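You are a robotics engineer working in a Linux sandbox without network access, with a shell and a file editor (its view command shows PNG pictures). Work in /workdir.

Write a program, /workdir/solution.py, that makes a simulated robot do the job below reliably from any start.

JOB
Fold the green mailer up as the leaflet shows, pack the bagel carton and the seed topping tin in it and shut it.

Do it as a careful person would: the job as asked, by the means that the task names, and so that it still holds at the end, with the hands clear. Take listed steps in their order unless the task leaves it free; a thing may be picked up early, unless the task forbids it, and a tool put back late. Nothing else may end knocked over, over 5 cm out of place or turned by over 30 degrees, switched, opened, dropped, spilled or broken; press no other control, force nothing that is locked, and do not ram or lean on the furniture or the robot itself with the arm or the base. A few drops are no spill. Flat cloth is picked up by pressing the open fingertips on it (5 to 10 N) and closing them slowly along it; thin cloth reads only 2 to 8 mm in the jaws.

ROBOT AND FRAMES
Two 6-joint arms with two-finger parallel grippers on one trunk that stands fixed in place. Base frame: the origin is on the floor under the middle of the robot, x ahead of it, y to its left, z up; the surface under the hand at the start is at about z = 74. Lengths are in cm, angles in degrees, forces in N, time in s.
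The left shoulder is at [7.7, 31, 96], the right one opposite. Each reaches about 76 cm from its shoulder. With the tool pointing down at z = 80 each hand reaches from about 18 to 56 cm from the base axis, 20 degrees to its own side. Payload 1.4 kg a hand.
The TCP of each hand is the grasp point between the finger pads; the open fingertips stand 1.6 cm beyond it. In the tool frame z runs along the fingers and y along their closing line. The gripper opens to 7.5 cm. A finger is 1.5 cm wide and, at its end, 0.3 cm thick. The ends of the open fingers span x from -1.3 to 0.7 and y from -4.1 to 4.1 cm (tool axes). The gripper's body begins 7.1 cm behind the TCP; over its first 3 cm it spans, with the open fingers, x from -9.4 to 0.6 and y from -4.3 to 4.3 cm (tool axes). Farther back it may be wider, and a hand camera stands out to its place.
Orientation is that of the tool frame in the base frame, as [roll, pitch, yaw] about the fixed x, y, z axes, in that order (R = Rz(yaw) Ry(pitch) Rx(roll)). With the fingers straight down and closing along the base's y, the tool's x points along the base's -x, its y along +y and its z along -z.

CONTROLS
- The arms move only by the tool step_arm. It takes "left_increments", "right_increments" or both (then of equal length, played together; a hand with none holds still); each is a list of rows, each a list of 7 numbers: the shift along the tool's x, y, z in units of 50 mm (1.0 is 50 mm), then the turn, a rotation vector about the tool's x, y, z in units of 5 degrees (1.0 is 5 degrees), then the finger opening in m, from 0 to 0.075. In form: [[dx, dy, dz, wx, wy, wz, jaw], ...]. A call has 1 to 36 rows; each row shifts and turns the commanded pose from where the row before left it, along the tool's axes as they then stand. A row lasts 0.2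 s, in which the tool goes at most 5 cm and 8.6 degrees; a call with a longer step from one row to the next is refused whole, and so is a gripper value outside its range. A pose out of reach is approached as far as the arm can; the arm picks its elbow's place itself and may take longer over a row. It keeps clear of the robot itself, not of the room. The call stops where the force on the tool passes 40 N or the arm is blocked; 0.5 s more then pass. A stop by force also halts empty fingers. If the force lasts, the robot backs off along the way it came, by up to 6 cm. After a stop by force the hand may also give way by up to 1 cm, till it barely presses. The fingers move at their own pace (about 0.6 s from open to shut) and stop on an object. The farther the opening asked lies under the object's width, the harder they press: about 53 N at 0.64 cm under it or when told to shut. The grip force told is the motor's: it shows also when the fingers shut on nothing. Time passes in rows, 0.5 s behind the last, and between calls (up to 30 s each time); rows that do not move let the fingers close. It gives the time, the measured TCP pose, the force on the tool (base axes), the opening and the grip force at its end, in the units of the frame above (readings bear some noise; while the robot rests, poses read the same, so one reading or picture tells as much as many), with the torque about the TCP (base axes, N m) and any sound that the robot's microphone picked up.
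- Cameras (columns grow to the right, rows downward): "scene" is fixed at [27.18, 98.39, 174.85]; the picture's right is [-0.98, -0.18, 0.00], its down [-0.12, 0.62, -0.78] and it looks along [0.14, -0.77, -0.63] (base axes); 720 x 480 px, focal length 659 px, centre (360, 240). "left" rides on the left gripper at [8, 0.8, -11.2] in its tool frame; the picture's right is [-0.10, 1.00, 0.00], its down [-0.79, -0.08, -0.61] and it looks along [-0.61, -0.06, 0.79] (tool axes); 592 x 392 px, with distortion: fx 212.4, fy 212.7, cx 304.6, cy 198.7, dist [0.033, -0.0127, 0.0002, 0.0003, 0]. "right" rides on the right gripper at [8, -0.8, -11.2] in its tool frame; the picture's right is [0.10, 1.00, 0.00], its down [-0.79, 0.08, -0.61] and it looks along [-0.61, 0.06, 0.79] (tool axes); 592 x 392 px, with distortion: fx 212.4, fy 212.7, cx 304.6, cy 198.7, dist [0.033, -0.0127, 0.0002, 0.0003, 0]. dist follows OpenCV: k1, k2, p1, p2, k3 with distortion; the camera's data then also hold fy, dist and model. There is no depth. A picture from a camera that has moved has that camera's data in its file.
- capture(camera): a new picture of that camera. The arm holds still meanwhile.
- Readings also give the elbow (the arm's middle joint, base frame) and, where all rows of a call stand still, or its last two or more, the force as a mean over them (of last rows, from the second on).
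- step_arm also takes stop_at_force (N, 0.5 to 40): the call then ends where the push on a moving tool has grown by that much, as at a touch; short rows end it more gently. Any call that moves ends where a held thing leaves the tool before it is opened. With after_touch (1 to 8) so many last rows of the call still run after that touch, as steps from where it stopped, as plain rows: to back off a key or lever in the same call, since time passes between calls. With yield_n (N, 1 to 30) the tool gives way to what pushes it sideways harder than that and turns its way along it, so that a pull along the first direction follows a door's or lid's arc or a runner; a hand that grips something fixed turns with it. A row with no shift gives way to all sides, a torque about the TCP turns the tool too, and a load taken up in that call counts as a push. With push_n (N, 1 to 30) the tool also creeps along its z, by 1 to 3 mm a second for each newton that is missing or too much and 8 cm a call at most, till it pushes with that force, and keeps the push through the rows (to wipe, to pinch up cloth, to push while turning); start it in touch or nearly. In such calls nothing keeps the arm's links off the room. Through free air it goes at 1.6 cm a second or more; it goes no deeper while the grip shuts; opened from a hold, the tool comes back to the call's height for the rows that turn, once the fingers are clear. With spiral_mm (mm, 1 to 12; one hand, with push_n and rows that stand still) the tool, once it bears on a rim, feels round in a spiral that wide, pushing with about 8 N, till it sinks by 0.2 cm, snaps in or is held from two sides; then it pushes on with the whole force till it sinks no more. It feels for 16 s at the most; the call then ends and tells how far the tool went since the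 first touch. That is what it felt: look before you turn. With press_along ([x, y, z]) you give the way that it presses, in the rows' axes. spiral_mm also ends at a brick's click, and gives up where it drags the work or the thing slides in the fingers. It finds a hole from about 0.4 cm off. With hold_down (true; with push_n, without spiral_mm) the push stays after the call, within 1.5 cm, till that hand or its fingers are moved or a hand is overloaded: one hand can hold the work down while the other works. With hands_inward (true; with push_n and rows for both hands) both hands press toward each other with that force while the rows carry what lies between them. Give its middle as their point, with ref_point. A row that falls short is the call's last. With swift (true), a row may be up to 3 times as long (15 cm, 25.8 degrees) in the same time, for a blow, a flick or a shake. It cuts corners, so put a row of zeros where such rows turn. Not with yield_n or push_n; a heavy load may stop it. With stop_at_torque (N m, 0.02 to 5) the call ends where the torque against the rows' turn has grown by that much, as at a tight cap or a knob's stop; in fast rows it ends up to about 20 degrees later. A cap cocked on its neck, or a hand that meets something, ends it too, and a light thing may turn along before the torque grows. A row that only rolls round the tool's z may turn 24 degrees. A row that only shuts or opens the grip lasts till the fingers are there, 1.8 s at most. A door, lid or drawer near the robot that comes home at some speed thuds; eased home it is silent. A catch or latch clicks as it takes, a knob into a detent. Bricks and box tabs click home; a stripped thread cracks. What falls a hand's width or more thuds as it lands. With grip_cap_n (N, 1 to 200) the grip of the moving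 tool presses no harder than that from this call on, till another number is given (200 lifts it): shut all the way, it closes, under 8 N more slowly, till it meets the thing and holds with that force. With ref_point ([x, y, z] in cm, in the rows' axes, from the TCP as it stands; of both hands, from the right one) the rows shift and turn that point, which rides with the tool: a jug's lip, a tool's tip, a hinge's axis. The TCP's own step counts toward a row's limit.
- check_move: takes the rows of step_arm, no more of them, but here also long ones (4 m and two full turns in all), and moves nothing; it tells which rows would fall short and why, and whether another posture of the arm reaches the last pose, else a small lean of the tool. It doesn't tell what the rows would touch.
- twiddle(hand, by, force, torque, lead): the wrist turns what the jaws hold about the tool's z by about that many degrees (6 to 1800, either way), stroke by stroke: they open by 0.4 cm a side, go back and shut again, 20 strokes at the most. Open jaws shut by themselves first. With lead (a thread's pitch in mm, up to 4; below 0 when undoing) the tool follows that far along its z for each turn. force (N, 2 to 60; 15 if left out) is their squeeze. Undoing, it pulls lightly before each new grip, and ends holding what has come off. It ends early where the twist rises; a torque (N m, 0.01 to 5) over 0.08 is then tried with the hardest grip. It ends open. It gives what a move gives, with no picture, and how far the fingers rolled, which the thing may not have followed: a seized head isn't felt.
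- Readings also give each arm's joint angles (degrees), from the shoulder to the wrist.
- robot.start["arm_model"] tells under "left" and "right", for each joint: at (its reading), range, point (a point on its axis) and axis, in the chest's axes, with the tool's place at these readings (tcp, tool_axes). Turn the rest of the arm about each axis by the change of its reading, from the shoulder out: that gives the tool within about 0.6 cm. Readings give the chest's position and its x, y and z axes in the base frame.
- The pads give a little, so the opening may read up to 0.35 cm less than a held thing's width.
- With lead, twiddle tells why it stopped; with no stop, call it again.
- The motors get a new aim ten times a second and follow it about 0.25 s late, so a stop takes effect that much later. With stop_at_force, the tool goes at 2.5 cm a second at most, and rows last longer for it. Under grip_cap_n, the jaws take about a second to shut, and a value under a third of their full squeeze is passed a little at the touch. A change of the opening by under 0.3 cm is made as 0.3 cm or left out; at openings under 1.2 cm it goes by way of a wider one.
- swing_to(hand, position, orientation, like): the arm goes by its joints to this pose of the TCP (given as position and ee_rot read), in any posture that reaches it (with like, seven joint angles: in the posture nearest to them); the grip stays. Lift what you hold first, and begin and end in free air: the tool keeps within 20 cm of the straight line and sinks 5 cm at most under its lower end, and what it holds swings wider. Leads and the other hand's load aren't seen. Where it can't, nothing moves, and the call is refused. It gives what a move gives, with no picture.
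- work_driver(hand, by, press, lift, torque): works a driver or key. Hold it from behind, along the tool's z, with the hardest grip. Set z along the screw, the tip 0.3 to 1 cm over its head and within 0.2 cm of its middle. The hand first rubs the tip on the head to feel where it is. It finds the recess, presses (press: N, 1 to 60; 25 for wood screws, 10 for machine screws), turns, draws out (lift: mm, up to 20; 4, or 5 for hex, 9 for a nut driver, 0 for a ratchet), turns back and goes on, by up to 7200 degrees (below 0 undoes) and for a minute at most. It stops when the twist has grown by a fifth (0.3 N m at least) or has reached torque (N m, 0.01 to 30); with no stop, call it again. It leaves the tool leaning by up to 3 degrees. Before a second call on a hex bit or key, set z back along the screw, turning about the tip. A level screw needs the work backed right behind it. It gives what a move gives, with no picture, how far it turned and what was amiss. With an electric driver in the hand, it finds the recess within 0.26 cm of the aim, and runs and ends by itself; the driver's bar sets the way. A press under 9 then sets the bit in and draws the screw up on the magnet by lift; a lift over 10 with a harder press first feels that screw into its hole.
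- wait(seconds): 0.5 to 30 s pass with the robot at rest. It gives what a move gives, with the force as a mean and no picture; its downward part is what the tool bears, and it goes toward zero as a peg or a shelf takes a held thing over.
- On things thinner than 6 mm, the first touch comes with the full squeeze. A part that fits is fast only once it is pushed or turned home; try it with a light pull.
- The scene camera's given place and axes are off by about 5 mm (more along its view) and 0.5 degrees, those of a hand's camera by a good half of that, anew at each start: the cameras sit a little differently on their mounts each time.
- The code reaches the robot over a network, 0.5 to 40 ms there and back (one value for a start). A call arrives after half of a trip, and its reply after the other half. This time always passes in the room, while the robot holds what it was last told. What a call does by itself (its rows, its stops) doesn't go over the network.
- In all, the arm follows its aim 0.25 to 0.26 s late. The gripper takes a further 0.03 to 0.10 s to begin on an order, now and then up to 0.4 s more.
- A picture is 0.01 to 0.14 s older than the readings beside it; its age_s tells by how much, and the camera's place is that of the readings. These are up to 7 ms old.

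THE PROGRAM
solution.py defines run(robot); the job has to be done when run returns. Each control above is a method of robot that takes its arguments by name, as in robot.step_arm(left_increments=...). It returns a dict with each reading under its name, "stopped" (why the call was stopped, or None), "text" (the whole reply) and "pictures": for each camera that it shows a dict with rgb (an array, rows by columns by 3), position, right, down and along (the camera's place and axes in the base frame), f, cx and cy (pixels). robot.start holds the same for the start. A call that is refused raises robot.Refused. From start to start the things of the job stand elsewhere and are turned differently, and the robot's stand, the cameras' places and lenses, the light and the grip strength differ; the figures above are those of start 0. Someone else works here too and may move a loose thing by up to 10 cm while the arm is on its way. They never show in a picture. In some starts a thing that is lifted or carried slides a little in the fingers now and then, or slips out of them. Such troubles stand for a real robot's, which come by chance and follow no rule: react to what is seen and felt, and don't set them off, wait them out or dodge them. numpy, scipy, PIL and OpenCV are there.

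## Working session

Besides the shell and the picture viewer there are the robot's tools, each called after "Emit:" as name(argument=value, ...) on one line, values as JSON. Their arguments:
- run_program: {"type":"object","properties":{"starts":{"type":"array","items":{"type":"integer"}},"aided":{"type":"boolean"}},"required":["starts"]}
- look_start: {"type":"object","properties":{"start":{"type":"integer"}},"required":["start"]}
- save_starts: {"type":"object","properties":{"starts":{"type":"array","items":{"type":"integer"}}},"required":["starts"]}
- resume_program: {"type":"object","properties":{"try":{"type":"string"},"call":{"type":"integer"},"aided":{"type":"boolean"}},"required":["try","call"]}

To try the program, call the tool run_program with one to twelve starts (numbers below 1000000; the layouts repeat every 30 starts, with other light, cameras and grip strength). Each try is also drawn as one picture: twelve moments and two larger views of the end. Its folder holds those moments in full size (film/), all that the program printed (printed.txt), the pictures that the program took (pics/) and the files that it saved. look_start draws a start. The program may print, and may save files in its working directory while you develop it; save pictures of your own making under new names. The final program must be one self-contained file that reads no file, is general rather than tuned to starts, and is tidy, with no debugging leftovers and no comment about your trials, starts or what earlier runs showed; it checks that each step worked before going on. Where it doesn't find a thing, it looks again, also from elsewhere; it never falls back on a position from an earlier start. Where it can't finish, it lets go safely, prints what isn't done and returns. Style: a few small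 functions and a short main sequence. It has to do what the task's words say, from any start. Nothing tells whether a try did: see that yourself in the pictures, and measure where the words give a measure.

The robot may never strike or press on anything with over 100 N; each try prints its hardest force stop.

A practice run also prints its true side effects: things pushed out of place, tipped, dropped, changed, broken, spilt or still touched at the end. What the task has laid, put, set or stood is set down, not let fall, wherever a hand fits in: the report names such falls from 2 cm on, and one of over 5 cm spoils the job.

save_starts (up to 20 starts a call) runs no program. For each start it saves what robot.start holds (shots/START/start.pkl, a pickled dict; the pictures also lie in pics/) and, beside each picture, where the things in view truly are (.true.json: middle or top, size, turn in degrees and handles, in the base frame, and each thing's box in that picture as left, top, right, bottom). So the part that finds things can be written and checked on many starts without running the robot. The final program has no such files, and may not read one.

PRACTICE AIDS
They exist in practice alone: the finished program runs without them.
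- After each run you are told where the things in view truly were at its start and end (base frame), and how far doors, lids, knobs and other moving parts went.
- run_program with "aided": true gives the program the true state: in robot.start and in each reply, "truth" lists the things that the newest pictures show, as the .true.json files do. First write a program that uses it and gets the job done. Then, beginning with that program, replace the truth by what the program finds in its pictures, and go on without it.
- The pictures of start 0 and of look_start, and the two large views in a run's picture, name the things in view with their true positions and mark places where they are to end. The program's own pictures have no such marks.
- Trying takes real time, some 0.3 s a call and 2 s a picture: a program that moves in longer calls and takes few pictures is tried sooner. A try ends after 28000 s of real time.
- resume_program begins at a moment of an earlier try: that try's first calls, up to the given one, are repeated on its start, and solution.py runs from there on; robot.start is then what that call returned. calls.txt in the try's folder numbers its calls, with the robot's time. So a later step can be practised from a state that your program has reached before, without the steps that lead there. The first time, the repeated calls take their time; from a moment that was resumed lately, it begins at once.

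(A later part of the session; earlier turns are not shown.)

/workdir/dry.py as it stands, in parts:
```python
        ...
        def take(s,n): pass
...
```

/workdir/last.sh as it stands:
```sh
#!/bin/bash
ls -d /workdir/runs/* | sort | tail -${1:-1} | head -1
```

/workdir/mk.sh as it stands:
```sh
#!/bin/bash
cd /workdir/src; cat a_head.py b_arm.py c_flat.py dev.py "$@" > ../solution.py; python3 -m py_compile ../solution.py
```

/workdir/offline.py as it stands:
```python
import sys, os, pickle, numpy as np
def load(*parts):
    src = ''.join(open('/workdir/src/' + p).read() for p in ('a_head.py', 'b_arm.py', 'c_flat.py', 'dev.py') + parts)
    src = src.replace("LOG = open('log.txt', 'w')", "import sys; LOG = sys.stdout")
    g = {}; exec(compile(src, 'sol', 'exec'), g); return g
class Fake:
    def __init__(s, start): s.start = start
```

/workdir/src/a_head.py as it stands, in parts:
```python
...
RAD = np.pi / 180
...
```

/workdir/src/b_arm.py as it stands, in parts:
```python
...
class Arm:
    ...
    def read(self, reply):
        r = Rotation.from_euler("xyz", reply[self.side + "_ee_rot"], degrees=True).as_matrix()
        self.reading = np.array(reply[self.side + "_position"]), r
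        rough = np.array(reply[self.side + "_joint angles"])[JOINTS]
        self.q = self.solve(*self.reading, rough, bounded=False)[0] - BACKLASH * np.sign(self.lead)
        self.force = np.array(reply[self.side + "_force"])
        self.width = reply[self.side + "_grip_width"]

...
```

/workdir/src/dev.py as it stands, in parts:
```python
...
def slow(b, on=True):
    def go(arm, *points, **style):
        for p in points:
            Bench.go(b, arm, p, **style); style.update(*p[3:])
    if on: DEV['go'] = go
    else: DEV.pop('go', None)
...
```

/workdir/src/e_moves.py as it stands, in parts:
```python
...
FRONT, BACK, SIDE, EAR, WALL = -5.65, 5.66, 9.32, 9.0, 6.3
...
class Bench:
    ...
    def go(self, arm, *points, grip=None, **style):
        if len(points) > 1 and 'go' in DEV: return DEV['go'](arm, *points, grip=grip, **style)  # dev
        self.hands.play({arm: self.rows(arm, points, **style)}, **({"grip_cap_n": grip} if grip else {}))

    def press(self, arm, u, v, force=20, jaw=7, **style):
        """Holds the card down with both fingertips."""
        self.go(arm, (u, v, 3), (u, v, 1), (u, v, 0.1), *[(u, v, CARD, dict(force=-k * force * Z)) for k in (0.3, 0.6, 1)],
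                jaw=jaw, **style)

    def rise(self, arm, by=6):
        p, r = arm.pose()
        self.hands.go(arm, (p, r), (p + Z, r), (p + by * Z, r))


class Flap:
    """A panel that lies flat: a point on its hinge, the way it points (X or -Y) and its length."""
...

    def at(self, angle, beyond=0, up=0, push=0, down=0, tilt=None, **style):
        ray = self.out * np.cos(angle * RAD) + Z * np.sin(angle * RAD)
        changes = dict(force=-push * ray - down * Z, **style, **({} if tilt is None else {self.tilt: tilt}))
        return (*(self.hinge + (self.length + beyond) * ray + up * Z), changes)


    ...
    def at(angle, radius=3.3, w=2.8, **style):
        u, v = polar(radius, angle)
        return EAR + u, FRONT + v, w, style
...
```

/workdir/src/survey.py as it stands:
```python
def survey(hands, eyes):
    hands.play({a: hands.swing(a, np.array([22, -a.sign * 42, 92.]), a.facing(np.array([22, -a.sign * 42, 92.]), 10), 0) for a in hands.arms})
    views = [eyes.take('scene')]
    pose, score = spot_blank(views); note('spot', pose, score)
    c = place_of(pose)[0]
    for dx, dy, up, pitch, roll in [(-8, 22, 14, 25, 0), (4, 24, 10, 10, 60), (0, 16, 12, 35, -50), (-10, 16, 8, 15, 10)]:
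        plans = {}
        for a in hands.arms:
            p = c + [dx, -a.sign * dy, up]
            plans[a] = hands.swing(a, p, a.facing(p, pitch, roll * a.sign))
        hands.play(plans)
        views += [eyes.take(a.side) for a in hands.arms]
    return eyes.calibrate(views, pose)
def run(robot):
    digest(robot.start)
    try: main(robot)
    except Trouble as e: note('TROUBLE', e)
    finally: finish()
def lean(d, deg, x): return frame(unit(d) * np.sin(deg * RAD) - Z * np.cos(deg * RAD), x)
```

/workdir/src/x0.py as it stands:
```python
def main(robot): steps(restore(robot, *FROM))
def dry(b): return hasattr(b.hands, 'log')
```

View /workdir/start0/pics/000_scene.png

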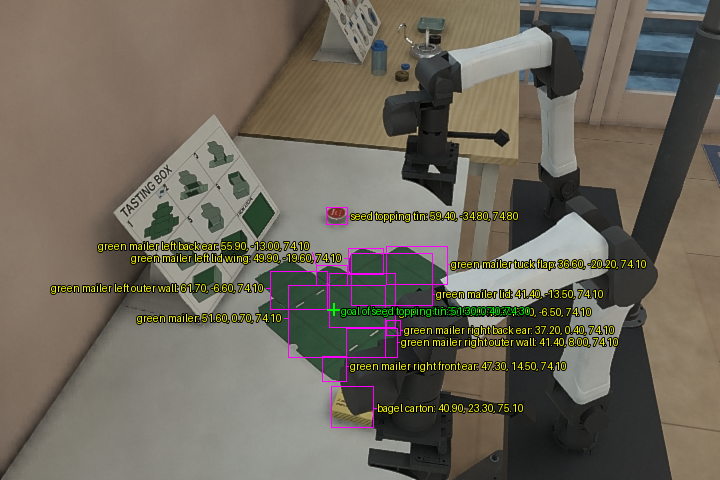

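```bash
cd /workdir && ls tmp runs | head -120; cat runs/028_start1/log.txt | cut -c1-200 | tail -32; ls runs/028_start1; cat runs/028_start1/printed.txt | head -40
```

```text
runs:
003_start17
004_start17
005_start1
006_start1
006_start21
006_start4
007_start21
008_start1
009_start1
010_start1
011_start1
012_start1
013_start1
014_start1
015_start1
016_start1
017_start1
018_start1
019_start1
020_start17
020_start20
020_start21
020_start31
020_start4
021_start31
022_start31
023_start31
024_start31
025_start31
026_start1
027_start1
028_start1

tmp:
b1.py
c1.py
cal.pkl
cal1.py
cal2.py
cal3.py
coll.npy
good1.pkl
k.py
l.png
m.png
mean_left.png
mean_right.png
plan.png
pnp.pkl
reach.py
templ.png
templ.py
tips.py

29  L(-5.4 8.1 3.2) e(0.1 0.1 0.2) F(-1 -2 0) j7.0 M(38.3 -1.9 -91)  
30  L(-5.7 7.8 0.1) e(-0.2 -0.2 -0.2) F(4 6 15) j7.0   
31  R(12.7 -8.4 10.0) e(0.1 -0.4 -0.6) F(-3 4 -0) j7.0   
33  R(10.4 -8.9 0.6) e(-0.2 -0.0 0.0) F(6 -2 2) j7.0   
34  R(11.5 -8.9 3.6) e(-0.0 0.0 -0.1) F(-3 2 -1) j7.0 rfe=9  
35  R(10.4 -9.2 1.7) e(0.2 -0.3 -0.3) F(-0 1 -0) j1.4 rfe=45  
36  R(10.1 -6.9 4.1) e(-0.2 -0.3 0.4) F(-1 -5 2) j0.2 fw=42 rfe=58  
37  R(14.1 -6.9 6.0) e(-0.2 0.0 -0.1) F(-1 -1 -2) j3.0 fw=18 rfe=30  
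38  R(5.0 -13.5 4.9) e(-0.0 -0.0 -0.1) F(6 -3 1) j0.0   
39  R(5.2 -13.7 2.0) e(0.2 0.0 -0.1) F(-0 3 1) j0.0   
40  R(4.9 -13.1 1.5) e(-0.1 0.2 -0.0) F(-0 -1 1) j0.0   
41  R(5.1 -12.8 0.9) e(0.1 0.0 0.0) F(1 -1 1) j0.0   
42  R(4.8 -11.9 0.8) e(-0.2 0.3 -0.1) F(-2 -1 -1) j0.0   
43  R(5.0 -11.8 1.0) e(0.0 0.0 -0.1) F(-4 0 -3) j0.0   
44  R(5.0 -11.7 1.0) e(0.0 -0.4 -0.2) F(-0 -2 -4) j0.0   
45  R(5.1 -11.6 1.4) e(0.0 -0.9 -0.4) F(-1 -4 -4) j0.0 fw=22  
46  R(5.2 -11.2 2.3) e(0.2 -1.5 -0.5) F(-1 -3 -5) j0.0 M(38.4 -1.9 -91 tilt1) fw=27 rfe=29  
47  R(5.6 -10.5 3.2) e(0.6 -2.0 -0.8) F(-2 -5 -6) j0.0 M(38.6 -2.1 -89 tilt2) bw=2 fw=32  
48  R(6.5 -9.5 3.5) e(1.5 -2.5 -1.2) F(4 -8 1) j0.0 M(39.2 -2.4 -86 tilt2) fw=35  
calls.txt
dev.pkl
film
film.png
log.txt
pics
printed.txt
solution.py
```

```bash
cd /workdir && cat > src/x1.py <<'EOF'
FROM = '028_start1', 38
def steps(b):
    hands = b.hands; L, R = hands.arms
    front = Flap(5, FRONT, -Y, 6.05, 1.8, lean=18)
    if dry(b):
        b.press(L, 5.5, 8, 15, lean=32, roll=90); b.go(R, (5, -13.5, 5), lean=18, pitch=10, roll=90)
    slow(b); at = front.at
    b.go(R, at(15, 1.5, tilt=16), at(15, 0.8, -0.7), at(17, 0.3, -0.7), *[at(a, 0.2, -0.7, push=1.5) for a in (20, 26, 35, 45, 60)], at(75, 0, -0.9), 
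         *[at(a, -1.2) for a in (90, 110, 130, 150)], at(163, -1.2, 0.2), at(169, -1.2, 0.2), at(171, -1.2, 0.2), **front.style)
    b.go(R, at(150, -1.2, tilt=16), at(120, -1.2), at(90, -0.8), at(70, 0), at(70, 3), **front.style)
    b.eyes.take('right'); b.eyes.take('scene')
EOF
python3 dry.py e_moves.py,x0.py,x1.py 38.3,-2,-91 | cut -c1-170; ./mk.sh e_moves.py survey.py x0.py x1.py
```

```text
14 rows L(-5.5 8.0 0.3)(27 50 86 28 62 -60) | guard 20.8 body/body phys 19.8 low 3.8 lim 46 trunk 16 lid -8.2
 9 rows R(5.0 -13.5 5.0)(55 10 139 11 88 -32) | guard 14.0 body/body phys 12.2 low 9.0 lim 34 trunk 5 lid 6.6
 1 rows R(5.0 -12.9 2.0)(57 15 143 -2 95 -30) | guard 14.5 body/body phys 13.4 low 5.7 lim 30 trunk 4 lid 16.5
 1 rows R(5.0 -12.3 1.1)(56 18 143 -5 94 -31) | guard 13.6 body/body phys 12.6 low 4.8 lim 30 trunk 4 lid 15.8
 1 rows R(5.0 -11.7 1.2)(55 18 142 -4 94 -32) | guard 13.1 body/body phys 12.1 low 4.9 lim 31 trunk 5 lid 15.3
 1 rows R(5.0 -11.5 1.4)(55 18 142 -3 94 -32) | guard 12.6 body/body phys 11.9 low 5.1 lim 31 trunk 5 lid 15.1
 1 rows R(5.0 -11.3 2.0)(54 17 141 -2 93 -33) | guard 12.6 body/body phys 11.7 low 5.7 lim 32 trunk 5 lid 14.8
 1 rows R(5.0 -10.8 2.9)(54 15 140 1 93 -33) | guard 12.6 body/body phys 11.4 low 6.6 lim 33 trunk 6 lid 14.3
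 1 rows R(5.0 -10.1 3.7)(52 14 139 3 93 -35) | guard 12.4 body/body phys 10.9 low 7.4 lim 34 trunk 6 lid 13.6
 1 rows R(5.0 -8.8 4.7)(50 14 136 6 92 -36) | guard 11.9 body/body phys 10.1 low 8.4 lim 37 trunk 8 lid 12.3
 1 rows R(5.0 -7.2 4.9)(48 15 133 7 91 -39) | guard 10.6 body/body phys 8.8 low 8.7 lim 40 trunk 9 lid 10.8
 1 rows R(5.0 -5.7 4.8)(46 17 131 8 90 -41) | guard 9.0 body/body phys 7.5 low 8.6 lim 42 trunk 11 lid 9.2
 1 rows R(5.0 -4.0 4.6)(44 20 128 8 89 -43) | guard 7.4 body/body phys 6.0 low 8.3 lim 45 trunk 12 lid 7.5
 1 rows R(5.0 -2.5 3.7)(42 23 126 7 88 -44) | guard 5.9 body/body phys 4.4 low 7.4 lim 47 trunk 13 lid 6.1
 1 rows R(5.0 -1.5 2.4)(41 26 125 5 88 -45) | guard 4.8 body/body phys 2.8 low 6.1 lim 48 trunk 14 lid 5.0
 1 rows R(5.0 -1.0 1.6)(40 28 124 4 88 -46) | guard 4.6 body/body phys 1.9 low 5.3 lim 49 trunk 14 lid 4.6
 1 rows R(5.0 -0.9 1.1)(40 29 124 3 87 -46) | guard 4.6 body/body phys 1.6 low 4.8 lim 49 trunk 14 lid 4.4
 1 rows R(5.0 -0.9 1.0)(40 29 124 3 87 -46) | guard 4.7 body/body phys 1.5 low 4.7 lim 49 trunk 14 lid 4.4
 1 rows R(5.0 -1.5 2.4)(41 26 125 5 88 -45) | guard 4.8 body/body phys 2.8 low 6.1 lim 48 trunk 14 lid 5.0
 1 rows R(5.0 -3.2 4.2)(43 21 127 8 89 -43) | guard 6.6 body/body phys 5.2 low 7.9 lim 46 trunk 13 lid 6.8
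 1 rows R(5.0 -5.7 5.2)(46 16 131 9 90 -41) | guard 9.1 body/body phys 7.7 low 9.0 lim 42 trunk 11 lid 9.2
 1 rows R(5.0 -7.7 5.7)(49 13 134 9 91 -38) | guard 11.2 body/body phys 9.6 low 9.4 lim 39 trunk 9 lid 11.3
 1 rows R(5.0 -8.7 8.5)(50 8 132 16 92 -37) | guard 12.3 j4/body phys 11.2 low 12.2 lim 41 trunk 8 lid 12.3
```

Emit:
resume_program(try="028_start1", call=38, aided=true)

```text
start 1: the program ran to its end; ended at 83 s after 23 calls; force stops 0; side effects: post box is still touched; picture: runs/029_start1/film.png
truly, at the start (base frame, cm): green mailer middle [37.5, -7.0, 74.1], turned -91.0 degrees; bagel carton middle [49.2, 28.5, 75.1], turned 33.0 degrees; green mailer inside top [37.9, -7.0, 74.3], turned -91.0 degrees; seed topping tin middle [47.7, -26.5, 74.8], turned -11.0 degrees; green mailer right inner wall middle [37.3, -26.4, 74.1], turned to 0.0 degrees (shut 90.0, open 0.0); green mailer right wall top middle [37.3, -23.0, 74.1], turned to 0.0 degrees (shut 90.0, open 0.0); green mailer right front ear middle [28.7, -18.4, 74.1], turned to -0.0 degrees (shut 90.0, open 0.0); green mailer left inner wall middle [37.7, 12.4, 74.1], turned to 0.0 degrees (shut 90.0, open 0.0); green mailer right outer wall middle [37.3, -19.5, 74.1], turned to -0.0 degrees (shut 90.0, open 0.0); green mailer left wall top middle [37.7, 9.0, 74.1], turned to 0.0 degrees (shut 90.0, open 0.0); green mailer right back ear middle [46.0, -18.6, 74.1], turned to 0.0 degrees (shut 90.0, open 0.0)
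truly, at the end (base frame, cm): green mailer middle [42.0, -2.0, 74.1], turned -72.0 degrees; bagel carton middle [49.2, 28.5, 75.1], turned 33.0 degrees; green mailer inside top [42.4, -1.8, 74.3], turned -72.0 degrees; seed topping tin middle [48.0, -26.8, 74.8], turned -17.0 degrees; green mailer back wall middle [50.4, 0.8, 74.1], turned to 0.0 degrees (shut 90.0, open 0.0); green mailer left back ear middle [46.7, 11.7, 74.2], turned to 0.0 degrees (shut 90.0, open 0.0); green mailer left outer wall middle [38.2, 9.9, 74.2], turned to 0.0 degrees (shut 90.0, open 0.0); green mailer front wall middle [33.8, -4.6, 75.1], turned to 16.9 degrees (shut 90.0, open 0.0); green mailer left lid wing middle [55.4, 13.5, 74.2], turned to 0.0 degrees (shut 90.0, open 0.0); green mailer lid middle [58.6, 3.5, 74.2], turned to 0.0 degrees (shut 90.0, open 0.0); green mailer left wall top middle [37.1, 13.2, 74.2], turned to -0.0 degrees (shut 90.0, open 0.0); green mailer right front ear middle [37.7, -15.1, 76.2], turned to 29.2 degrees (shut 90.0, open 0.0); green mailer left inner wall middle [36.0, 16.5, 74.2], turned to -0.0 degrees (shut 90.0, open 0.0); green mailer left front ear middle [30.4, 6.3, 75.0], turned to 0.0 degrees (shut 90.0, open 0.0); green mailer right back ear middle [53.8, -10.2, 74.2], turned to 0.1 degrees (shut 90.0, open 0.0); green mailer right lid wing middle [61.9, -6.5, 74.2], turned to 0.0 degrees (shut 90.0, open 0.0)
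truly, parts that move: green mailer right inner wall turns from 90 (shut) to 0 (open) degrees: 0 at the start, 0 to 0 on the way, -0 at the end; green mailer right wall top turns from 90 (shut) to 0 (open) degrees: 0 at the start, 0 to 0 on the way, -0 at the end; green mailer right front ear turns from 90 (shut) to 0 (open) degrees: -0 at the start, -0 to 57.8 on the way, 29.2 at the end; green mailer left inner wall turns from 90 (shut) to 0 (open) degrees: 0 at the start, 0 to 0 on the way, -0 at the end; green mailer right outer wall turns from 90 (shut) to 0 (open) degrees: -0 at the start, -0 to -0 on the way, -0 at the end; green mailer left wall top turns from 90 (shut) to 0 (open) degrees: 0 at the start, 0 to 0 on the way, -0 at the end; green mailer right back ear turns from 90 (shut) to 0 (open) degrees: 0 at the start, 0 to 0.1 on the way, 0.1 at the end; green mailer left back ear turns from 90 (shut) to 0 (open) degrees: 0 at the start, 0 to 0 on the way, 0 at the end
```

```bash
cd /workdir && cat $(./last.sh)/log.txt | cut -c1-200
```

```text
39  R(5.1 -12.9 1.8) e(0.1 0.1 -0.1) F(0 2 3) j0.0   
40  R(5.0 -12.3 1.0) e(-0.0 -0.1 -0.1) F(2 -3 3) j0.0   
41  R(5.1 -11.7 1.1) e(0.1 -0.0 -0.1) F(0 -3 2) j0.0   
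42  R(5.1 -11.7 1.1) e(0.1 -0.2 -0.3) F(0 -4 -3) j0.0   
43  R(5.1 -11.5 1.7) e(0.1 -0.2 -0.3) F(-1 -3 -4) j0.0 fw=23  
44  R(5.2 -11.3 2.5) e(0.2 -0.5 -0.4) F(-1 -2 -5) j0.0 M(38.3 -1.9 -91 tilt1) fw=26 rfe=29  
45  R(5.3 -11.0 3.1) e(0.3 -0.9 -0.6) F(-1 -3 -6) j0.0 M(38.3 -1.9 -91 tilt2) bw=2 fw=29  
46  R(5.9 -10.3 3.8) e(0.9 -1.5 -0.9) F(2 -6 -4) j0.0 M(38.7 -2.1 -89 tilt4) bw=4 fw=32  
47  R(6.5 -9.6 3.7) e(1.5 -2.4 -1.3) F(3 -8 0) j0.0 M(39.1 -2.3 -86 tilt3) bw=3 fw=34  
48  R(7.3 -8.7 3.2) e(2.2 -3.1 -1.6) F(8 -10 1) j0.0 M(39.7 -2.5 -82 tilt1)  
49  R(7.9 -7.5 2.8) e(2.9 -3.5 -1.7) F(7 -8 1) j0.0 M(40.5 -2.4 -78) fw=32  
50  R(8.2 -7.0 1.8) e(3.2 -4.5 -1.9) F(7 -11 4) j0.0 M(41.2 -2.2 -76) fw=22  
51  R(8.6 -6.3 0.6) e(3.6 -4.9 -1.8) F(7 -12 4) j0.0 M(41.8 -2.1 -73) fw=11  
52  R(8.6 -6.1 0.1) e(3.6 -5.0 -1.5) F(8 -14 10) j0.0 M(42.0 -2.0 -72) fw=6  
53  R(8.6 -6.1 0.1) e(3.6 -5.2 -1.1) F(7 -13 10) j0.0   
54  R(8.6 -6.1 0.1) e(3.6 -5.2 -0.9) F(7 -14 13) j0.0   
55  R(8.6 -6.0 0.4) e(3.6 -4.5 -2.1) F(4 -4 -4) j0.0 M(42.1 -2.0 -72) fw=8  
56  R(7.6 -5.7 2.9) e(2.6 -2.5 -1.3) F(0 1 -4) j0.0 M(42.0 -2.0 -72) fw=30  
57  R(5.1 -5.7 5.3) e(0.1 -0.0 0.0) F(-3 4 -1) j0.0 fw=17  
58  R(5.1 -7.6 5.7) e(0.1 0.1 0.1) F(-3 6 -2) j0.0   
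59  R(5.0 -8.8 8.5) e(-0.0 -0.0 0.0) F(-1 3 -4) j0.0   
```

```bash
cd /workdir && cat > src/x1.py <<'EOF'
FROM = '028_start1', 38
def steps(b):
    hands = b.hands; L, R = hands.arms
    front = Flap(4, FRONT, -Y, 6.05, 1.8, lean=0)
    if dry(b):
        b.press(L, 5.5, 8, 15, lean=32, roll=90); b.go(R, (5, -13.5, 5), lean=18, pitch=10, roll=90)
    slow(b); at = front.at
    b.go(R, at(15, 1.5, tilt=34), at(6, 0.4), at(7, -0.3), at(15, -0.8), *[at(a, -1.2) for a in (25, 35, 45, 60)], at(75, -1.2, tilt=28, lean=5), at(90, -1.2, tilt=20, lean=10),
         *[at(a, -1.2, tilt=16, lean=18) for a in (100, 110, 120, 130, 150)], at(163, -1.2, 0.2), at(169, -1.2, 0.2), at(171, -1.2, 0.2), **front.style)
    b.go(R, at(150, -1.2, tilt=16, lean=18), at(120, -1.2), at(90, -0.8), at(70, 0), at(70, 3), **front.style)
    b.eyes.take('right'); b.eyes.take('scene')
EOF
python3 dry.py e_moves.py,x0.py,x1.py 36,0,-90 | cut -c1-170 | head -8;python3 dry.py e_moves.py,x0.py,x1.py 38.3,-2,-91 | cut -c1-170 ; ./mk.sh e_moves.py survey.py x0.py x1.py
```

```text
14 rows L(-5.5 8.0 0.3)(26 44 97 23 61 -60) | guard 20.8 body/body phys 19.8 low 3.8 lim 46 trunk 13 lid -8.2
 9 rows R(5.0 -13.5 5.0)(61 10 138 11 90 -28) | guard 14.0 body/body phys 12.2 low 9.0 lim 35 trunk 3 lid 6.6
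 5 rows R(4.0 -12.9 2.0)(77 30 127 14 123 -15) | guard 15.2 body/body phys 14.0 low 4.9 lim 36 trunk -2 lid 16.7
 1 rows R(4.0 -12.1 0.7)(76 33 127 10 123 -17) | guard 14.9 body/body phys 15.4 low 3.7 lim 46 trunk -2 lid 18.6
 1 rows R(4.0 -11.4 0.7)(75 33 127 10 123 -18) | guard 14.2 body/body phys 14.7 low 3.7 lim 46 trunk -1 lid 17.9
 1 rows R(4.0 -10.7 1.4)(74 32 127 10 123 -20) | guard 13.6 body/body phys 14.1 low 4.3 lim 46 trunk -0 lid 17.3
 1 rows R(4.0 -10.0 2.0)(72 31 126 11 122 -21) | guard 13.0 body/body phys 13.4 low 5.0 lim 47 trunk 0 lid 16.6
 1 rows R(4.0 -9.6 2.8)(72 30 126 12 122 -22) | guard 12.6 body/body phys 13.0 low 5.8 lim 47 trunk 1 lid 16.2
14 rows L(-5.5 8.0 0.3)(27 50 86 28 62 -60) | guard 20.8 body/body phys 19.8 low 3.8 lim 46 trunk 16 lid -8.2
 9 rows R(5.0 -13.5 5.0)(55 10 139 11 88 -32) | guard 14.0 body/body phys 12.2 low 9.0 lim 34 trunk 5 lid 6.6
 5 rows R(4.0 -12.9 2.0)(73 29 131 10 123 -20) | guard 15.3 body/body phys 14.0 low 4.9 lim 35 trunk -0 lid 16.7
 1 rows R(4.0 -12.1 0.7)(71 32 130 6 122 -21) | guard 14.9 body/body phys 15.4 low 3.7 lim 43 trunk 1 lid 18.6
 1 rows R(4.0 -11.4 0.7)(70 32 130 5 122 -23) | guard 14.2 body/body phys 14.7 low 3.7 lim 43 trunk 1 lid 17.9
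 1 rows R(4.0 -10.7 1.4)(69 31 130 6 122 -24) | guard 13.6 body/body phys 14.1 low 4.3 lim 43 trunk 2 lid 17.3
 1 rows R(4.0 -10.0 2.0)(67 30 129 7 121 -26) | guard 13.0 body/body phys 13.4 low 5.0 lim 44 trunk 2 lid 16.6
 1 rows R(4.0 -9.6 2.8)(67 28 129 9 121 -26) | guard 12.6 body/body phys 13.0 low 5.8 lim 44 trunk 3 lid 16.2
 1 rows R(4.0 -9.1 3.4)(66 27 128 10 121 -27) | guard 12.2 body/body phys 12.5 low 6.4 lim 45 trunk 3 lid 15.5
 1 rows R(4.0 -8.1 4.2)(64 26 127 11 121 -29) | guard 11.5 body/body phys 11.5 low 7.2 lim 46 trunk 4 lid 14.2
 2 rows R(4.0 -6.9 4.7)(59 23 127 11 112 -33) | guard 10.3 body/body phys 9.6 low 7.6 lim 46 trunk 5 lid 12.5
 2 rows R(4.0 -5.7 4.8)(52 22 125 13 100 -37) | guard 9.1 body/body phys 7.4 low 8.3 lim 47 trunk 8 lid 9.9
 2 rows R(4.0 -4.8 4.8)(46 19 128 9 90 -41) | guard 8.1 body/body phys 6.5 low 8.5 lim 45 trunk 11 lid 8.4
 1 rows R(4.0 -4.0 4.6)(45 21 126 9 89 -41) | guard 7.2 body/body phys 5.8 low 8.3 lim 47 trunk 12 lid 7.5
 1 rows R(4.0 -3.2 4.2)(44 22 125 8 89 -42) | guard 6.4 body/body phys 5.0 low 7.9 lim 48 trunk 13 lid 6.8
 1 rows R(4.0 -2.5 3.7)(43 24 124 8 89 -43) | guard 5.7 body/body phys 4.2 low 7.4 lim 49 trunk 14 lid 6.1
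 1 rows R(4.0 -1.5 2.4)(42 27 123 6 88 -44) | guard 4.6 body/body phys 2.6 low 6.1 lim 50 trunk 15 lid 5.0
 1 rows R(4.0 -1.0 1.6)(41 29 122 5 88 -45) | guard 4.3 body/body phys 1.8 low 5.3 lim 51 trunk 15 lid 4.6
 1 rows R(4.0 -0.9 1.1)(41 30 122 4 88 -45) | guard 4.2 body/body phys 1.4 low 4.8 lim 51 trunk 15 lid 4.4
 1 rows R(4.0 -0.9 1.0)(41 30 122 3 88 -45) | guard 4.1 body/body phys 1.3 low 4.7 lim 51 trunk 15 lid 4.4
 1 rows R(4.0 -1.5 2.4)(42 27 123 6 88 -44) | guard 4.6 body/body phys 2.6 low 6.1 lim 50 trunk 15 lid 5.0
 1 rows R(4.0 -3.2 4.2)(44 22 125 8 89 -42) | guard 6.4 body/body phys 5.0 low 7.9 lim 48 trunk 13 lid 6.8
 1 rows R(4.0 -5.7 5.2)(47 18 129 9 90 -39) | guard 9.0 body/body phys 7.5 low 9.0 lim 44 trunk 11 lid 9.2
 1 rows R(4.0 -7.7 5.7)(50 15 132 10 92 -37) | guard 11.1 body/body phys 9.4 low 9.4 lim 41 trunk 9 lid 11.3
 1 rows R(4.0 -8.7 8.5)(52 9 130 16 92 -35) | guard 11.7 j4/body phys 11.0 low 12.2 lim 43 trunk 8 lid 12.3
```

```bash
cd /workdir && sed -i 's/tilt=34/tilt=28/; s/tilt=28, lean=5/tilt=25, lean=5/' src/x1.py && ./mk.sh e_moves.py survey.py x0.py x1.py
```

```text
(no output)
```

Emit:
resume_program(try="028_start1", call=38, aided=true)

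```text
start 1: the program ran to its end; ended at 86 s after 25 calls; force stops 0; side effects: post box is still touched; picture: runs/030_start1/film.png
truly, at the start (base frame, cm): green mailer middle [37.5, -7.0, 74.1], turned -91.0 degrees; bagel carton middle [49.2, 28.5, 75.1], turned 33.0 degrees; green mailer inside top [37.9, -7.0, 74.3], turned -91.0 degrees; seed topping tin middle [47.7, -26.5, 74.8], turned -11.0 degrees; green mailer right inner wall middle [37.3, -26.4, 74.1], turned to 0.0 degrees (shut 90.0, open 0.0); green mailer right wall top middle [37.3, -23.0, 74.1], turned to 0.0 degrees (shut 90.0, open 0.0); green mailer right front ear middle [28.7, -18.4, 74.1], turned to -0.0 degrees (shut 90.0, open 0.0); green mailer left inner wall middle [37.7, 12.4, 74.1], turned to 0.0 degrees (shut 90.0, open 0.0); green mailer right outer wall middle [37.3, -19.5, 74.1], turned to -0.0 degrees (shut 90.0, open 0.0); green mailer left wall top middle [37.7, 9.0, 74.1], turned to 0.0 degrees (shut 90.0, open 0.0); green mailer right back ear middle [46.0, -18.6, 74.1], turned to 0.0 degrees (shut 90.0, open 0.0)
truly, at the end (base frame, cm): green mailer middle [42.3, -2.1, 74.1], turned -71.0 degrees; bagel carton middle [49.2, 28.5, 75.1], turned 33.0 degrees; green mailer inside top [42.7, -2.0, 74.3], turned -71.0 degrees; seed topping tin middle [48.2, -27.0, 74.8], turned -19.0 degrees; green mailer back wall middle [50.6, 0.7, 74.1], turned to 0.0 degrees (shut 90.0, open 0.0); green mailer left back ear middle [46.8, 11.5, 74.2], turned to 0.0 degrees (shut 90.0, open 0.0); green mailer front wall middle [34.2, -4.9, 75.2], turned to 20.5 degrees (shut 90.0, open 0.0); green mailer left outer wall middle [38.3, 9.7, 74.2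], turned to 0.0 degrees (shut 90.0, open 0.0); green mailer left lid wing middle [55.4, 13.4, 74.2], turned to 0.0 degrees (shut 90.0, open 0.0); green mailer lid middle [58.8, 3.5, 74.2], turned to 0.0 degrees (shut 90.0, open 0.0); green mailer left wall top middle [37.1, 13.0, 74.2], turned to -0.0 degrees (shut 90.0, open 0.0); green mailer right front ear middle [38.3, -15.3, 76.3], turned to 29.2 degrees (shut 90.0, open 0.0); green mailer left front ear middle [30.6, 6.0, 75.2], turned to 0.0 degrees (shut 90.0, open 0.0); green mailer left inner wall middle [36.0, 16.2, 74.2], turned to -0.0 degrees (shut 90.0, open 0.0); green mailer right back ear middle [54.2, -10.2, 74.2], turned to 0.1 degrees (shut 90.0, open 0.0); green mailer right lid wing middle [62.2, -6.5, 74.2], turned to 0.0 degrees (shut 90.0, open 0.0)
truly, parts that move: green mailer right inner wall turns from 90 (shut) to 0 (open) degrees: 0 at the start, 0 to 0 on the way, 0 at the end; green mailer right wall top turns from 90 (shut) to 0 (open) degrees: 0 at the start, 0 to 0 on the way, 0 at the end; green mailer right front ear turns from 90 (shut) to 0 (open) degrees: -0 at the start, -0 to 29.5 on the way, 29.2 at the end; green mailer left inner wall turns from 90 (shut) to 0 (open) degrees: 0 at the start, 0 to 0 on the way, -0 at the end; green mailer right outer wall turns from 90 (shut) to 0 (open) degrees: -0 at the start, -0 to 0.3 on the way, 0 at the end; green mailer left wall top turns from 90 (shut) to 0 (open) degrees: 0 at the start, 0 to 0 on the way, -0 at the end; green mailer right back ear turns from 90 (shut) to 0 (open) degrees: 0 at the start, 0 to 0.1 on the way, 0.1 at the end; green mailer left back ear turns from 90 (shut) to 0 (open) degrees: 0 at the start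, 0 to 0 on the way, 0 at the end
```

```bash
cd /workdir && cat $(./last.sh)/log.txt | cut -c1-200
```

```text
39  R(3.9 -12.9 2.1) e(-0.1 0.1 0.1) F(7 -0 2) j0.0   
40  R(3.7 -12.0 0.7) e(-0.3 0.0 0.0) F(2 -2 4) j0.0   
41  R(4.1 -11.4 0.6) e(0.1 -0.1 -0.1) F(-1 -0 3) j0.0   
42  R(4.1 -11.4 0.8) e(0.1 -0.7 -0.5) F(1 -3 -3) j0.0 fw=20  
43  R(4.2 -11.0 1.6) e(0.2 -0.9 -0.4) F(2 -6 -2) j0.0 fw=27 rfe=29  
44  R(4.2 -10.8 2.1) e(0.2 -1.1 -0.7) F(0 -5 -4) j0.0 M(38.4 -1.9 -91 tilt1) fw=30  
45  R(4.3 -10.5 2.6) e(0.3 -1.4 -0.8) F(0 -5 -3) j0.0 M(38.4 -2.0 -90 tilt1) fw=34  
46  R(4.6 -9.9 3.2) e(0.6 -1.8 -1.0) F(2 -6 -3) j0.0 M(38.5 -2.0 -90 tilt2) bw=2 fw=39  
47  R(5.2 -9.1 3.5) e(1.2 -2.2 -1.1) F(-3 -3 -2) j0.0 M(39.0 -2.3 -87 tilt3) bw=3 fw=41  
48  R(5.8 -8.5 3.5) e(1.8 -2.8 -1.3) F(2 -6 -4) j0.0 M(39.5 -2.5 -84 tilt3) fw=42  
49  R(6.1 -8.1 3.2) e(2.1 -3.3 -1.6) F(-0 -2 -1) j0.0 M(39.9 -2.6 -82 tilt3)  
50  R(6.6 -7.4 2.8) e(2.6 -3.4 -1.7) F(6 -9 2) j0.0 M(40.4 -2.7 -79 tilt1) fw=43  
51  R(6.8 -6.8 2.6) e(2.8 -3.5 -1.6) F(6 -9 2) j0.0 M(41.0 -2.6 -77)  
52  R(6.9 -6.7 2.1) e(2.9 -4.2 -1.6) F(6 -10 3) j0.0 M(41.4 -2.4 -75) fw=36  
53  R(7.4 -6.4 0.4) e(3.4 -5.0 -2.0) F(6 -9 5) j0.0 M(42.1 -2.3 -72) fw=20  
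54  R(7.5 -6.2 0.1) e(3.5 -5.2 -1.5) F(8 -13 9) j0.0 M(42.3 -2.2 -71) fw=16  
55  R(7.5 -6.2 0.1) e(3.5 -5.3 -1.1) F(7 -15 13) j0.0   
56  R(7.5 -6.2 0.1) e(3.5 -5.4 -0.9) F(6 -14 13) j0.0   
57  R(7.5 -6.2 0.3) e(3.5 -4.8 -2.1) F(2 -4 -2) j0.0 fw=18  
58  R(6.5 -5.6 3.0) e(2.5 -2.4 -1.2) F(-2 3 -2) j0.0 M(42.3 -2.1 -71) fw=33  
59  R(4.2 -5.9 5.3) e(0.2 -0.2 0.0) F(-3 6 -2) j0.0 fw=20  
60  R(4.1 -7.8 5.6) e(0.1 -0.1 -0.1) F(-4 5 -3) j0.0   
61  R(4.0 -8.8 8.5) e(-0.0 -0.0 -0.0) F(1 1 -4) j0.0   
```

```bash
cd /workdir && python3 - <<'EOF'
import re
s=open('src/e_moves.py').read()
s=s.replace("""    def at(self, angle, beyond=0, up=0, push=0, down=0, tilt=None, **style):
        ray = self.out * np.cos(angle * RAD) + Z * np.sin(angle * RAD)
        changes = dict(force=-push * ray - down * Z,""","""    def at(self, angle, beyond=0, up=0, push=0, down=0, lift=0, tilt=None, **style):
        ray, onward = (self.out * np.cos(a * RAD) + Z * np.sin(a * RAD) for a in (angle, angle + 90))
        changes = dict(force=lift * onward - push * ray - down * Z,""")
open('src/e_moves.py','w').write(s)
EOF
cat > src/x1.py <<'EOF'
FROM = '028_start1', 38
def steps(b):
    hands = b.hands; L, R = hands.arms
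    front = Flap(2.5, FRONT, -Y, 6.05, 1.8, lean=5)
    if dry(b):
        b.press(L, 5.5, 8, 15, lean=32, roll=90); b.go(R, (5, -13.5, 5), lean=18, pitch=10, roll=90)
    b.rise(L, 3); b.press(L, 0, 5.6, 22, lean=25, roll=90)
    slow(b); at = front.at
    b.go(R, at(15, 1.5, tilt=27), at(6, 0.4), at(18, 0, -1.3), *[at(a, 0, -1.3, lift=f, push=0.5) for a, f in ((25, 1), (35, 2), (45, 3), (60, 3), (75, 3))],
         *[at(a, -1.2, lift=3) for a in (90, 100, 110, 120, 130, 150)], at(163, -1.2, 0.2), at(169, -1.2, 0.2), at(171, -1.2, 0.2), **front.style)
    b.go(R, at(150, -1.2, tilt=27), at(120, -1.2), at(90, -0.8), at(70, 0), at(70, 3), **front.style)
    b.eyes.take('right'); b.eyes.take('scene')
EOF
python3 dry.py e_moves.py,x0.py,x1.py 38.3,-2,-91 | cut -c1-170 ; ./mk.sh e_moves.py survey.py x0.py x1.py
```

```text
14 rows L(-5.5 8.0 0.3)(27 50 86 28 62 -60) | guard 20.8 body/body phys 19.8 low 3.8 lim 46 trunk 16 lid -8.2
 9 rows R(5.0 -13.5 5.0)(55 10 139 11 88 -32) | guard 14.0 body/body phys 12.2 low 9.0 lim 34 trunk 5 lid 6.6
 3 rows L(-5.5 8.0 3.3)(27 47 85 33 61 -60) | guard 15.4 j4/j5 phys 12.9 low 4.0 lim 53 trunk 30 lid -8.2
 7 rows L(-0.0 5.6 0.3)(37 53 78 33 70 -51) | guard 9.6 j4/j5 phys 10.5 low 4.1 lim 48 trunk 23 lid -7.0
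 4 rows R(2.5 -12.9 2.0)(69 26 130 10 114 -22) | guard 10.3 fore/j5 phys 11.2 low 5.3 lim 36 trunk 1 lid 16.6
 1 rows R(2.5 -12.1 0.7)(68 29 129 6 113 -23) | guard 10.2 body/fing phys 11.9 low 4.1 lim 44 trunk 2 lid 17.5
 1 rows R(2.5 -11.4 0.6)(67 30 129 6 113 -24) | guard 9.5 body/fing phys 11.2 low 4.0 lim 44 trunk 3 lid 16.8
 1 rows R(2.5 -11.1 1.3)(66 29 129 7 113 -25) | guard 9.1 body/fing phys 10.9 low 4.6 lim 45 trunk 3 lid 16.5
 1 rows R(2.5 -10.6 2.2)(65 27 128 9 113 -26) | guard 8.8 body/fing phys 10.4 low 5.6 lim 46 trunk 4 lid 16.0
 1 rows R(2.5 -9.9 3.0)(64 26 127 11 112 -27) | guard 8.4 j4/body phys 9.8 low 6.4 lim 47 trunk 4 lid 15.3
 1 rows R(2.5 -8.7 3.9)(62 25 125 12 112 -29) | guard 7.0 fore/j5 phys 8.7 low 7.3 lim 48 trunk 5 lid 14.1
 1 rows R(2.5 -7.2 4.5)(60 25 123 13 111 -31) | guard 5.5 fore/j5 phys 7.2 low 7.9 lim 50 trunk 7 lid 12.6
 1 rows R(2.5 -5.7 4.8)(58 26 121 14 110 -34) | guard 4.2 fore/j5 phys 5.7 low 8.2 lim 52 trunk 8 lid 11.0
 1 rows R(2.5 -4.8 4.8)(56 27 120 14 110 -35) | guard 3.7 fore/j5 phys 4.8 low 8.2 lim 53 trunk 9 lid 10.2
 1 rows R(2.5 -4.0 4.6)(55 28 119 13 110 -36) | guard 3.1 mot/body phys 4.0 low 7.9 lim 54 trunk 10 lid 9.4
 1 rows R(2.5 -3.2 4.2)(54 29 118 12 109 -37) | guard 2.3 j4/j5 phys 3.3 low 7.6 lim 55 trunk 10 lid 8.6
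 1 rows R(2.5 -2.5 3.7)(53 30 118 12 109 -38) | guard 1.5 j4/j5 phys 2.7 low 7.1 lim 55 trunk 11 lid 7.9
 1 rows R(2.5 -1.5 2.4)(52 33 117 9 108 -39) | guard 0.3 j4/j5 phys 1.4 low 5.8 lim 56 trunk 12 lid 6.8
 1 rows R(2.5 -1.0 1.6)(51 35 116 8 108 -40) | guard -0.0 j4/j5 phys 0.8 low 5.0 lim 57 trunk 12 lid 6.4
 1 rows R(2.5 -0.9 1.1)(51 36 116 7 108 -40) | guard -0.2 j4/j5 phys 0.7 low 4.5 lim 57 trunk 13 lid 6.3
 1 rows R(2.5 -0.9 1.0)(51 36 116 7 108 -40) | guard -0.2 j4/j5 phys 0.7 low 4.3 lim 57 trunk 13 lid 6.3
 1 rows R(2.5 -1.5 2.4)(52 33 117 9 108 -39) | guard 0.5 j4/j5 phys 1.4 low 5.8 lim 56 trunk 12 lid 6.8
 1 rows R(2.5 -3.2 4.2)(54 29 118 12 109 -37) | guard 2.7 j4/j5 phys 3.3 low 7.6 lim 55 trunk 10 lid 8.6
 1 rows R(2.5 -5.7 5.2)(58 25 121 15 110 -34) | guard 4.7 fore/j5 phys 5.6 low 8.6 lim 52 trunk 8 lid 11.0
 1 rows R(2.5 -7.7 5.7)(61 23 123 16 111 -31) | guard 6.2 fore/j5 phys 7.6 low 9.1 lim 50 trunk 6 lid 13.1
 1 rows R(2.5 -8.7 8.5)(62 18 122 23 112 -29) | guard 5.8 fore/j5 phys 8.4 low 11.9 lim 51 trunk 5 lid 14.0
```

```bash
cd /workdir && cat > src/x1.py <<'EOF'
FROM = '028_start1', 38
def steps(b):
    hands = b.hands; L, R = hands.arms
    front = Flap(3, FRONT, -Y, 6.05, 1.8, lean=8)
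    if dry(b):
        b.press(L, 5.5, 8, 15, lean=32, roll=90); b.go(R, (5, -13.5, 5), lean=18, pitch=10, roll=90)
    b.rise(L, 3); b.press(L, 1, 6, 22, lean=30, roll=90)
    slow(b); at = front.at
    b.go(R, at(15, 1.5, tilt=27), at(6, 0.4), at(18, 0, -1.3), *[at(a, 0, -1.3, lift=f, push=0.5) for a, f in ((25, 1), (35, 2), (45, 3), (60, 3), (75, 3))],
         *[at(a, -1.2, lift=3, lean=l) for a, l in ((90, 8), (100, 10), (110, 12), (120, 14), (130, 16), (150, 18))], at(163, -1.2, 0.2), at(169, -1.2, 0.2), at(171, -1.2, 0.2), **front.style)
    b.go(R, at(150, -1.2, tilt=27, lean=18), at(120, -1.2), at(90, -0.8), at(70, 0), at(70, 3), **front.style)
    b.eyes.take('right'); b.eyes.take('scene')
EOF
python3 dry.py e_moves.py,x0.py,x1.py 38.3,-2,-91 | cut -c1-170 | tail -12 | head -8 ; ./mk.sh e_moves.py survey.py x0.py x1.py
```

```text
 1 rows R(3.0 -4.0 4.6)(53 23 127 4 105 -37) | guard 3.6 j4/body phys 4.5 low 7.8 lim 46 trunk 9 lid 9.4
 1 rows R(3.0 -3.2 4.2)(51 24 128 1 103 -38) | guard 3.4 j4/body phys 3.8 low 7.4 lim 46 trunk 10 lid 8.6
 1 rows R(3.0 -2.5 3.7)(50 24 129 -2 101 -39) | guard 3.5 j4/body phys 3.1 low 6.9 lim 45 trunk 10 lid 7.9
 1 rows R(3.0 -1.5 2.4)(47 27 129 -7 99 -40) | guard 3.2 body/body phys 1.7 low 5.5 lim 44 trunk 11 lid 6.8
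 1 rows R(3.0 -1.0 1.6)(47 29 128 -9 99 -40) | guard 2.9 body/body phys 1.3 low 4.7 lim 45 trunk 11 lid 6.4
 1 rows R(3.0 -0.9 1.1)(47 30 128 -10 99 -40) | guard 2.9 body/body phys 1.1 low 4.2 lim 45 trunk 12 lid 6.3
 1 rows R(3.0 -0.9 1.0)(47 30 128 -10 99 -40) | guard 2.9 body/body phys 1.1 low 4.1 lim 45 trunk 12 lid 6.3
 1 rows R(3.0 -1.5 2.4)(47 27 129 -7 99 -40) | guard 3.2 body/body phys 1.7 low 5.5 lim 44 trunk 11 lid 6.8
```

Emit:
resume_program(try="028_start1", call=38, aided=true)

```text
start 1: the program ran to its end; ended at 88 s after 26 calls; force stops 0; side effects: post box is still touched; post box back is still touched; picture: runs/031_start1/film.png
truly, at the start (base frame, cm): green mailer middle [37.5, -7.0, 74.1], turned -91.0 degrees; bagel carton middle [49.2, 28.5, 75.1], turned 33.0 degrees; green mailer inside top [37.9, -7.0, 74.3], turned -91.0 degrees; seed topping tin middle [47.7, -26.5, 74.8], turned -11.0 degrees; green mailer right inner wall middle [37.3, -26.4, 74.1], turned to 0.0 degrees (shut 90.0, open 0.0); green mailer right wall top middle [37.3, -23.0, 74.1], turned to 0.0 degrees (shut 90.0, open 0.0); green mailer right front ear middle [28.7, -18.4, 74.1], turned to -0.0 degrees (shut 90.0, open 0.0); green mailer left inner wall middle [37.7, 12.4, 74.1], turned to 0.0 degrees (shut 90.0, open 0.0); green mailer right outer wall middle [37.3, -19.5, 74.1], turned to -0.0 degrees (shut 90.0, open 0.0); green mailer left wall top middle [37.7, 9.0, 74.1], turned to 0.0 degrees (shut 90.0, open 0.0); green mailer right back ear middle [46.0, -18.6, 74.1], turned to 0.0 degrees (shut 90.0, open 0.0)
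truly, at the end (base frame, cm): green mailer middle [38.6, -1.9, 74.1], turned -89.0 degrees; bagel carton middle [49.2, 28.5, 75.1], turned 33.0 degrees; green mailer inside top [39.0, -1.9, 74.3], turned -89.0 degrees; seed topping tin middle [47.7, -26.5, 74.8], turned -11.0 degrees; green mailer back wall middle [47.4, -1.7, 74.1], turned to -0.0 degrees (shut 90.0, open 0.0); green mailer front wall middle [31.0, -2.0, 76.6], turned to 51.0 degrees (shut 90.0, open 0.0); green mailer left back ear middle [47.1, 9.8, 74.2], turned to 0.0 degrees (shut 90.0, open 0.0); green mailer right front ear middle [32.2, -13.1, 77.3], turned to 29.2 degrees (shut 90.0, open 0.0); green mailer lid middle [56.0, -1.6, 74.2], turned to 0.0 degrees (shut 90.0, open 0.0); green mailer left outer wall middle [38.4, 10.6, 74.2], turned to 0.1 degrees (shut 90.0, open 0.0); green mailer right back ear middle [47.4, -13.2, 74.2], turned to 0.1 degrees (shut 90.0, open 0.0); green mailer left lid wing middle [55.9, 8.9, 74.2], turned to 0.0 degrees (shut 90.0, open 0.0); green mailer left wall top middle [38.4, 14.1, 74.2], turned to -0.0 degrees (shut 90.0, open 0.0); green mailer right outer wall middle [38.8, -14.4, 74.2], turned to 0.0 degrees (shut 90.0, open 0.0); green mailer left front ear middle [30.9, 9.5, 76.5], turned to 0.0 degrees (shut 90.0, open 0.0); green mailer right lid wing middle [56.2, -12.1, 74.2], turned to 0.0 degrees (shut 90.0, open 0.0)
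truly, parts that move: green mailer right inner wall turns from 90 (shut) to 0 (open) degrees: 0 at the start, 0 to 0 on the way, 0 at the end; green mailer right wall top turns from 90 (shut) to 0 (open) degrees: 0 at the start, 0 to 0 on the way, 0 at the end; green mailer right front ear turns from 90 (shut) to 0 (open) degrees: -0 at the start, -0 to 29.5 on the way, 29.2 at the end; green mailer left inner wall turns from 90 (shut) to 0 (open) degrees: 0 at the start, 0 to 0 on the way, -0 at the end; green mailer right outer wall turns from 90 (shut) to 0 (open) degrees: -0 at the start, -0 to 0.1 on the way, 0 at the end; green mailer left wall top turns from 90 (shut) to 0 (open) degrees: 0 at the start, 0 to 0 on the way, -0 at the end; green mailer right back ear turns from 90 (shut) to 0 (open) degrees: 0 at the start, 0 to 0.1 on the way, 0.1 at the end; green mailer left back ear turns from 90 (shut) to 0 (open) degrees: 0 at the start, 0 to 0 on the way, 0 at the end
```

```bash
cd /workdir && cat $(./last.sh)/log.txt | cut -c1-200
```

```text
39  L(-5.9 7.6 3.1) e(-0.1 -0.1 -0.1) F(0 0 -3) j7.0 M(38.2 -1.9 -91)  
40  L(-1.4 5.3 -0.1) e(-0.4 -0.7 -0.4) F(2 7 20) j7.0   
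41  R(2.9 -12.9 2.0) e(-0.1 0.0 0.0) F(5 -1 2) j0.0   
42  R(2.8 -12.0 0.6) e(-0.2 0.0 -0.0) F(4 -4 3) j0.0 rfe=29  
43  R(2.9 -11.5 0.4) e(-0.1 -0.1 -0.1) F(4 -4 4) j0.0 fw=17  
44  R(2.9 -11.3 1.0) e(-0.1 -0.2 -0.2) F(-1 -2 -4) j0.0 fw=22  
45  R(2.9 -10.8 2.0) e(-0.1 -0.2 -0.2) F(0 -3 -5) j0.0 fw=32  
46  R(2.9 -10.3 2.8) e(-0.1 -0.3 -0.1) F(2 -5 -6) j0.0 fw=41  
47  R(3.0 -9.3 3.7) e(-0.0 -0.6 -0.2) F(2 -5 -4) j0.0 fw=53  
48  R(3.0 -7.7 4.5) e(-0.0 -0.5 -0.0) F(1 -6 -1) j0.0 fw=69  
49  R(3.0 -6.0 4.7) e(-0.0 -0.3 -0.1) F(6 -9 4) j0.0 fw=89  
50  R(3.0 -5.5 4.6) e(0.0 -0.7 -0.2) F(-4 -4 -1) j0.0 fw=95  
51  R(3.0 -5.5 4.2) e(-0.0 -1.5 -0.4) F(-7 -4 1) j0.0   
52  R(3.2 -5.6 3.3) e(0.2 -2.3 -0.9) F(2 -9 5) j0.0   
53  R(3.3 -5.6 2.3) e(0.3 -3.0 -1.4) F(-2 -8 5) j0.0   
54  R(3.5 -5.3 0.7) e(0.5 -3.9 -1.7) F(-0 -10 5) j0.0 M(38.6 -1.9 -89) fw=89  
55  R(3.4 -5.3 0.2) e(0.4 -4.3 -1.4) F(2 -13 10) j0.0   
56  R(3.4 -5.3 0.2) e(0.4 -4.4 -0.9) F(2 -14 12) j0.0   
57  R(3.4 -5.3 0.2) e(0.4 -4.5 -0.8) F(1 -16 14) j0.0   
58  R(3.5 -5.4 0.2) e(0.5 -3.9 -2.2) F(-3 -4 -4) j0.0   
59  R(3.8 -5.6 2.4) e(0.8 -2.4 -1.8) F(-5 1 -5) j0.0 fw=83  
60  R(3.5 -6.5 4.5) e(0.5 -0.8 -0.8) F(-3 1 -1) j0.0 fw=77  
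61  R(3.1 -8.0 5.3) e(0.1 -0.3 -0.4) F(-1 2 -4) j0.0 fw=65  
62  R(2.9 -8.7 8.5) e(-0.1 0.0 -0.0) F(0 3 -4) j0.0 fw=51  
```

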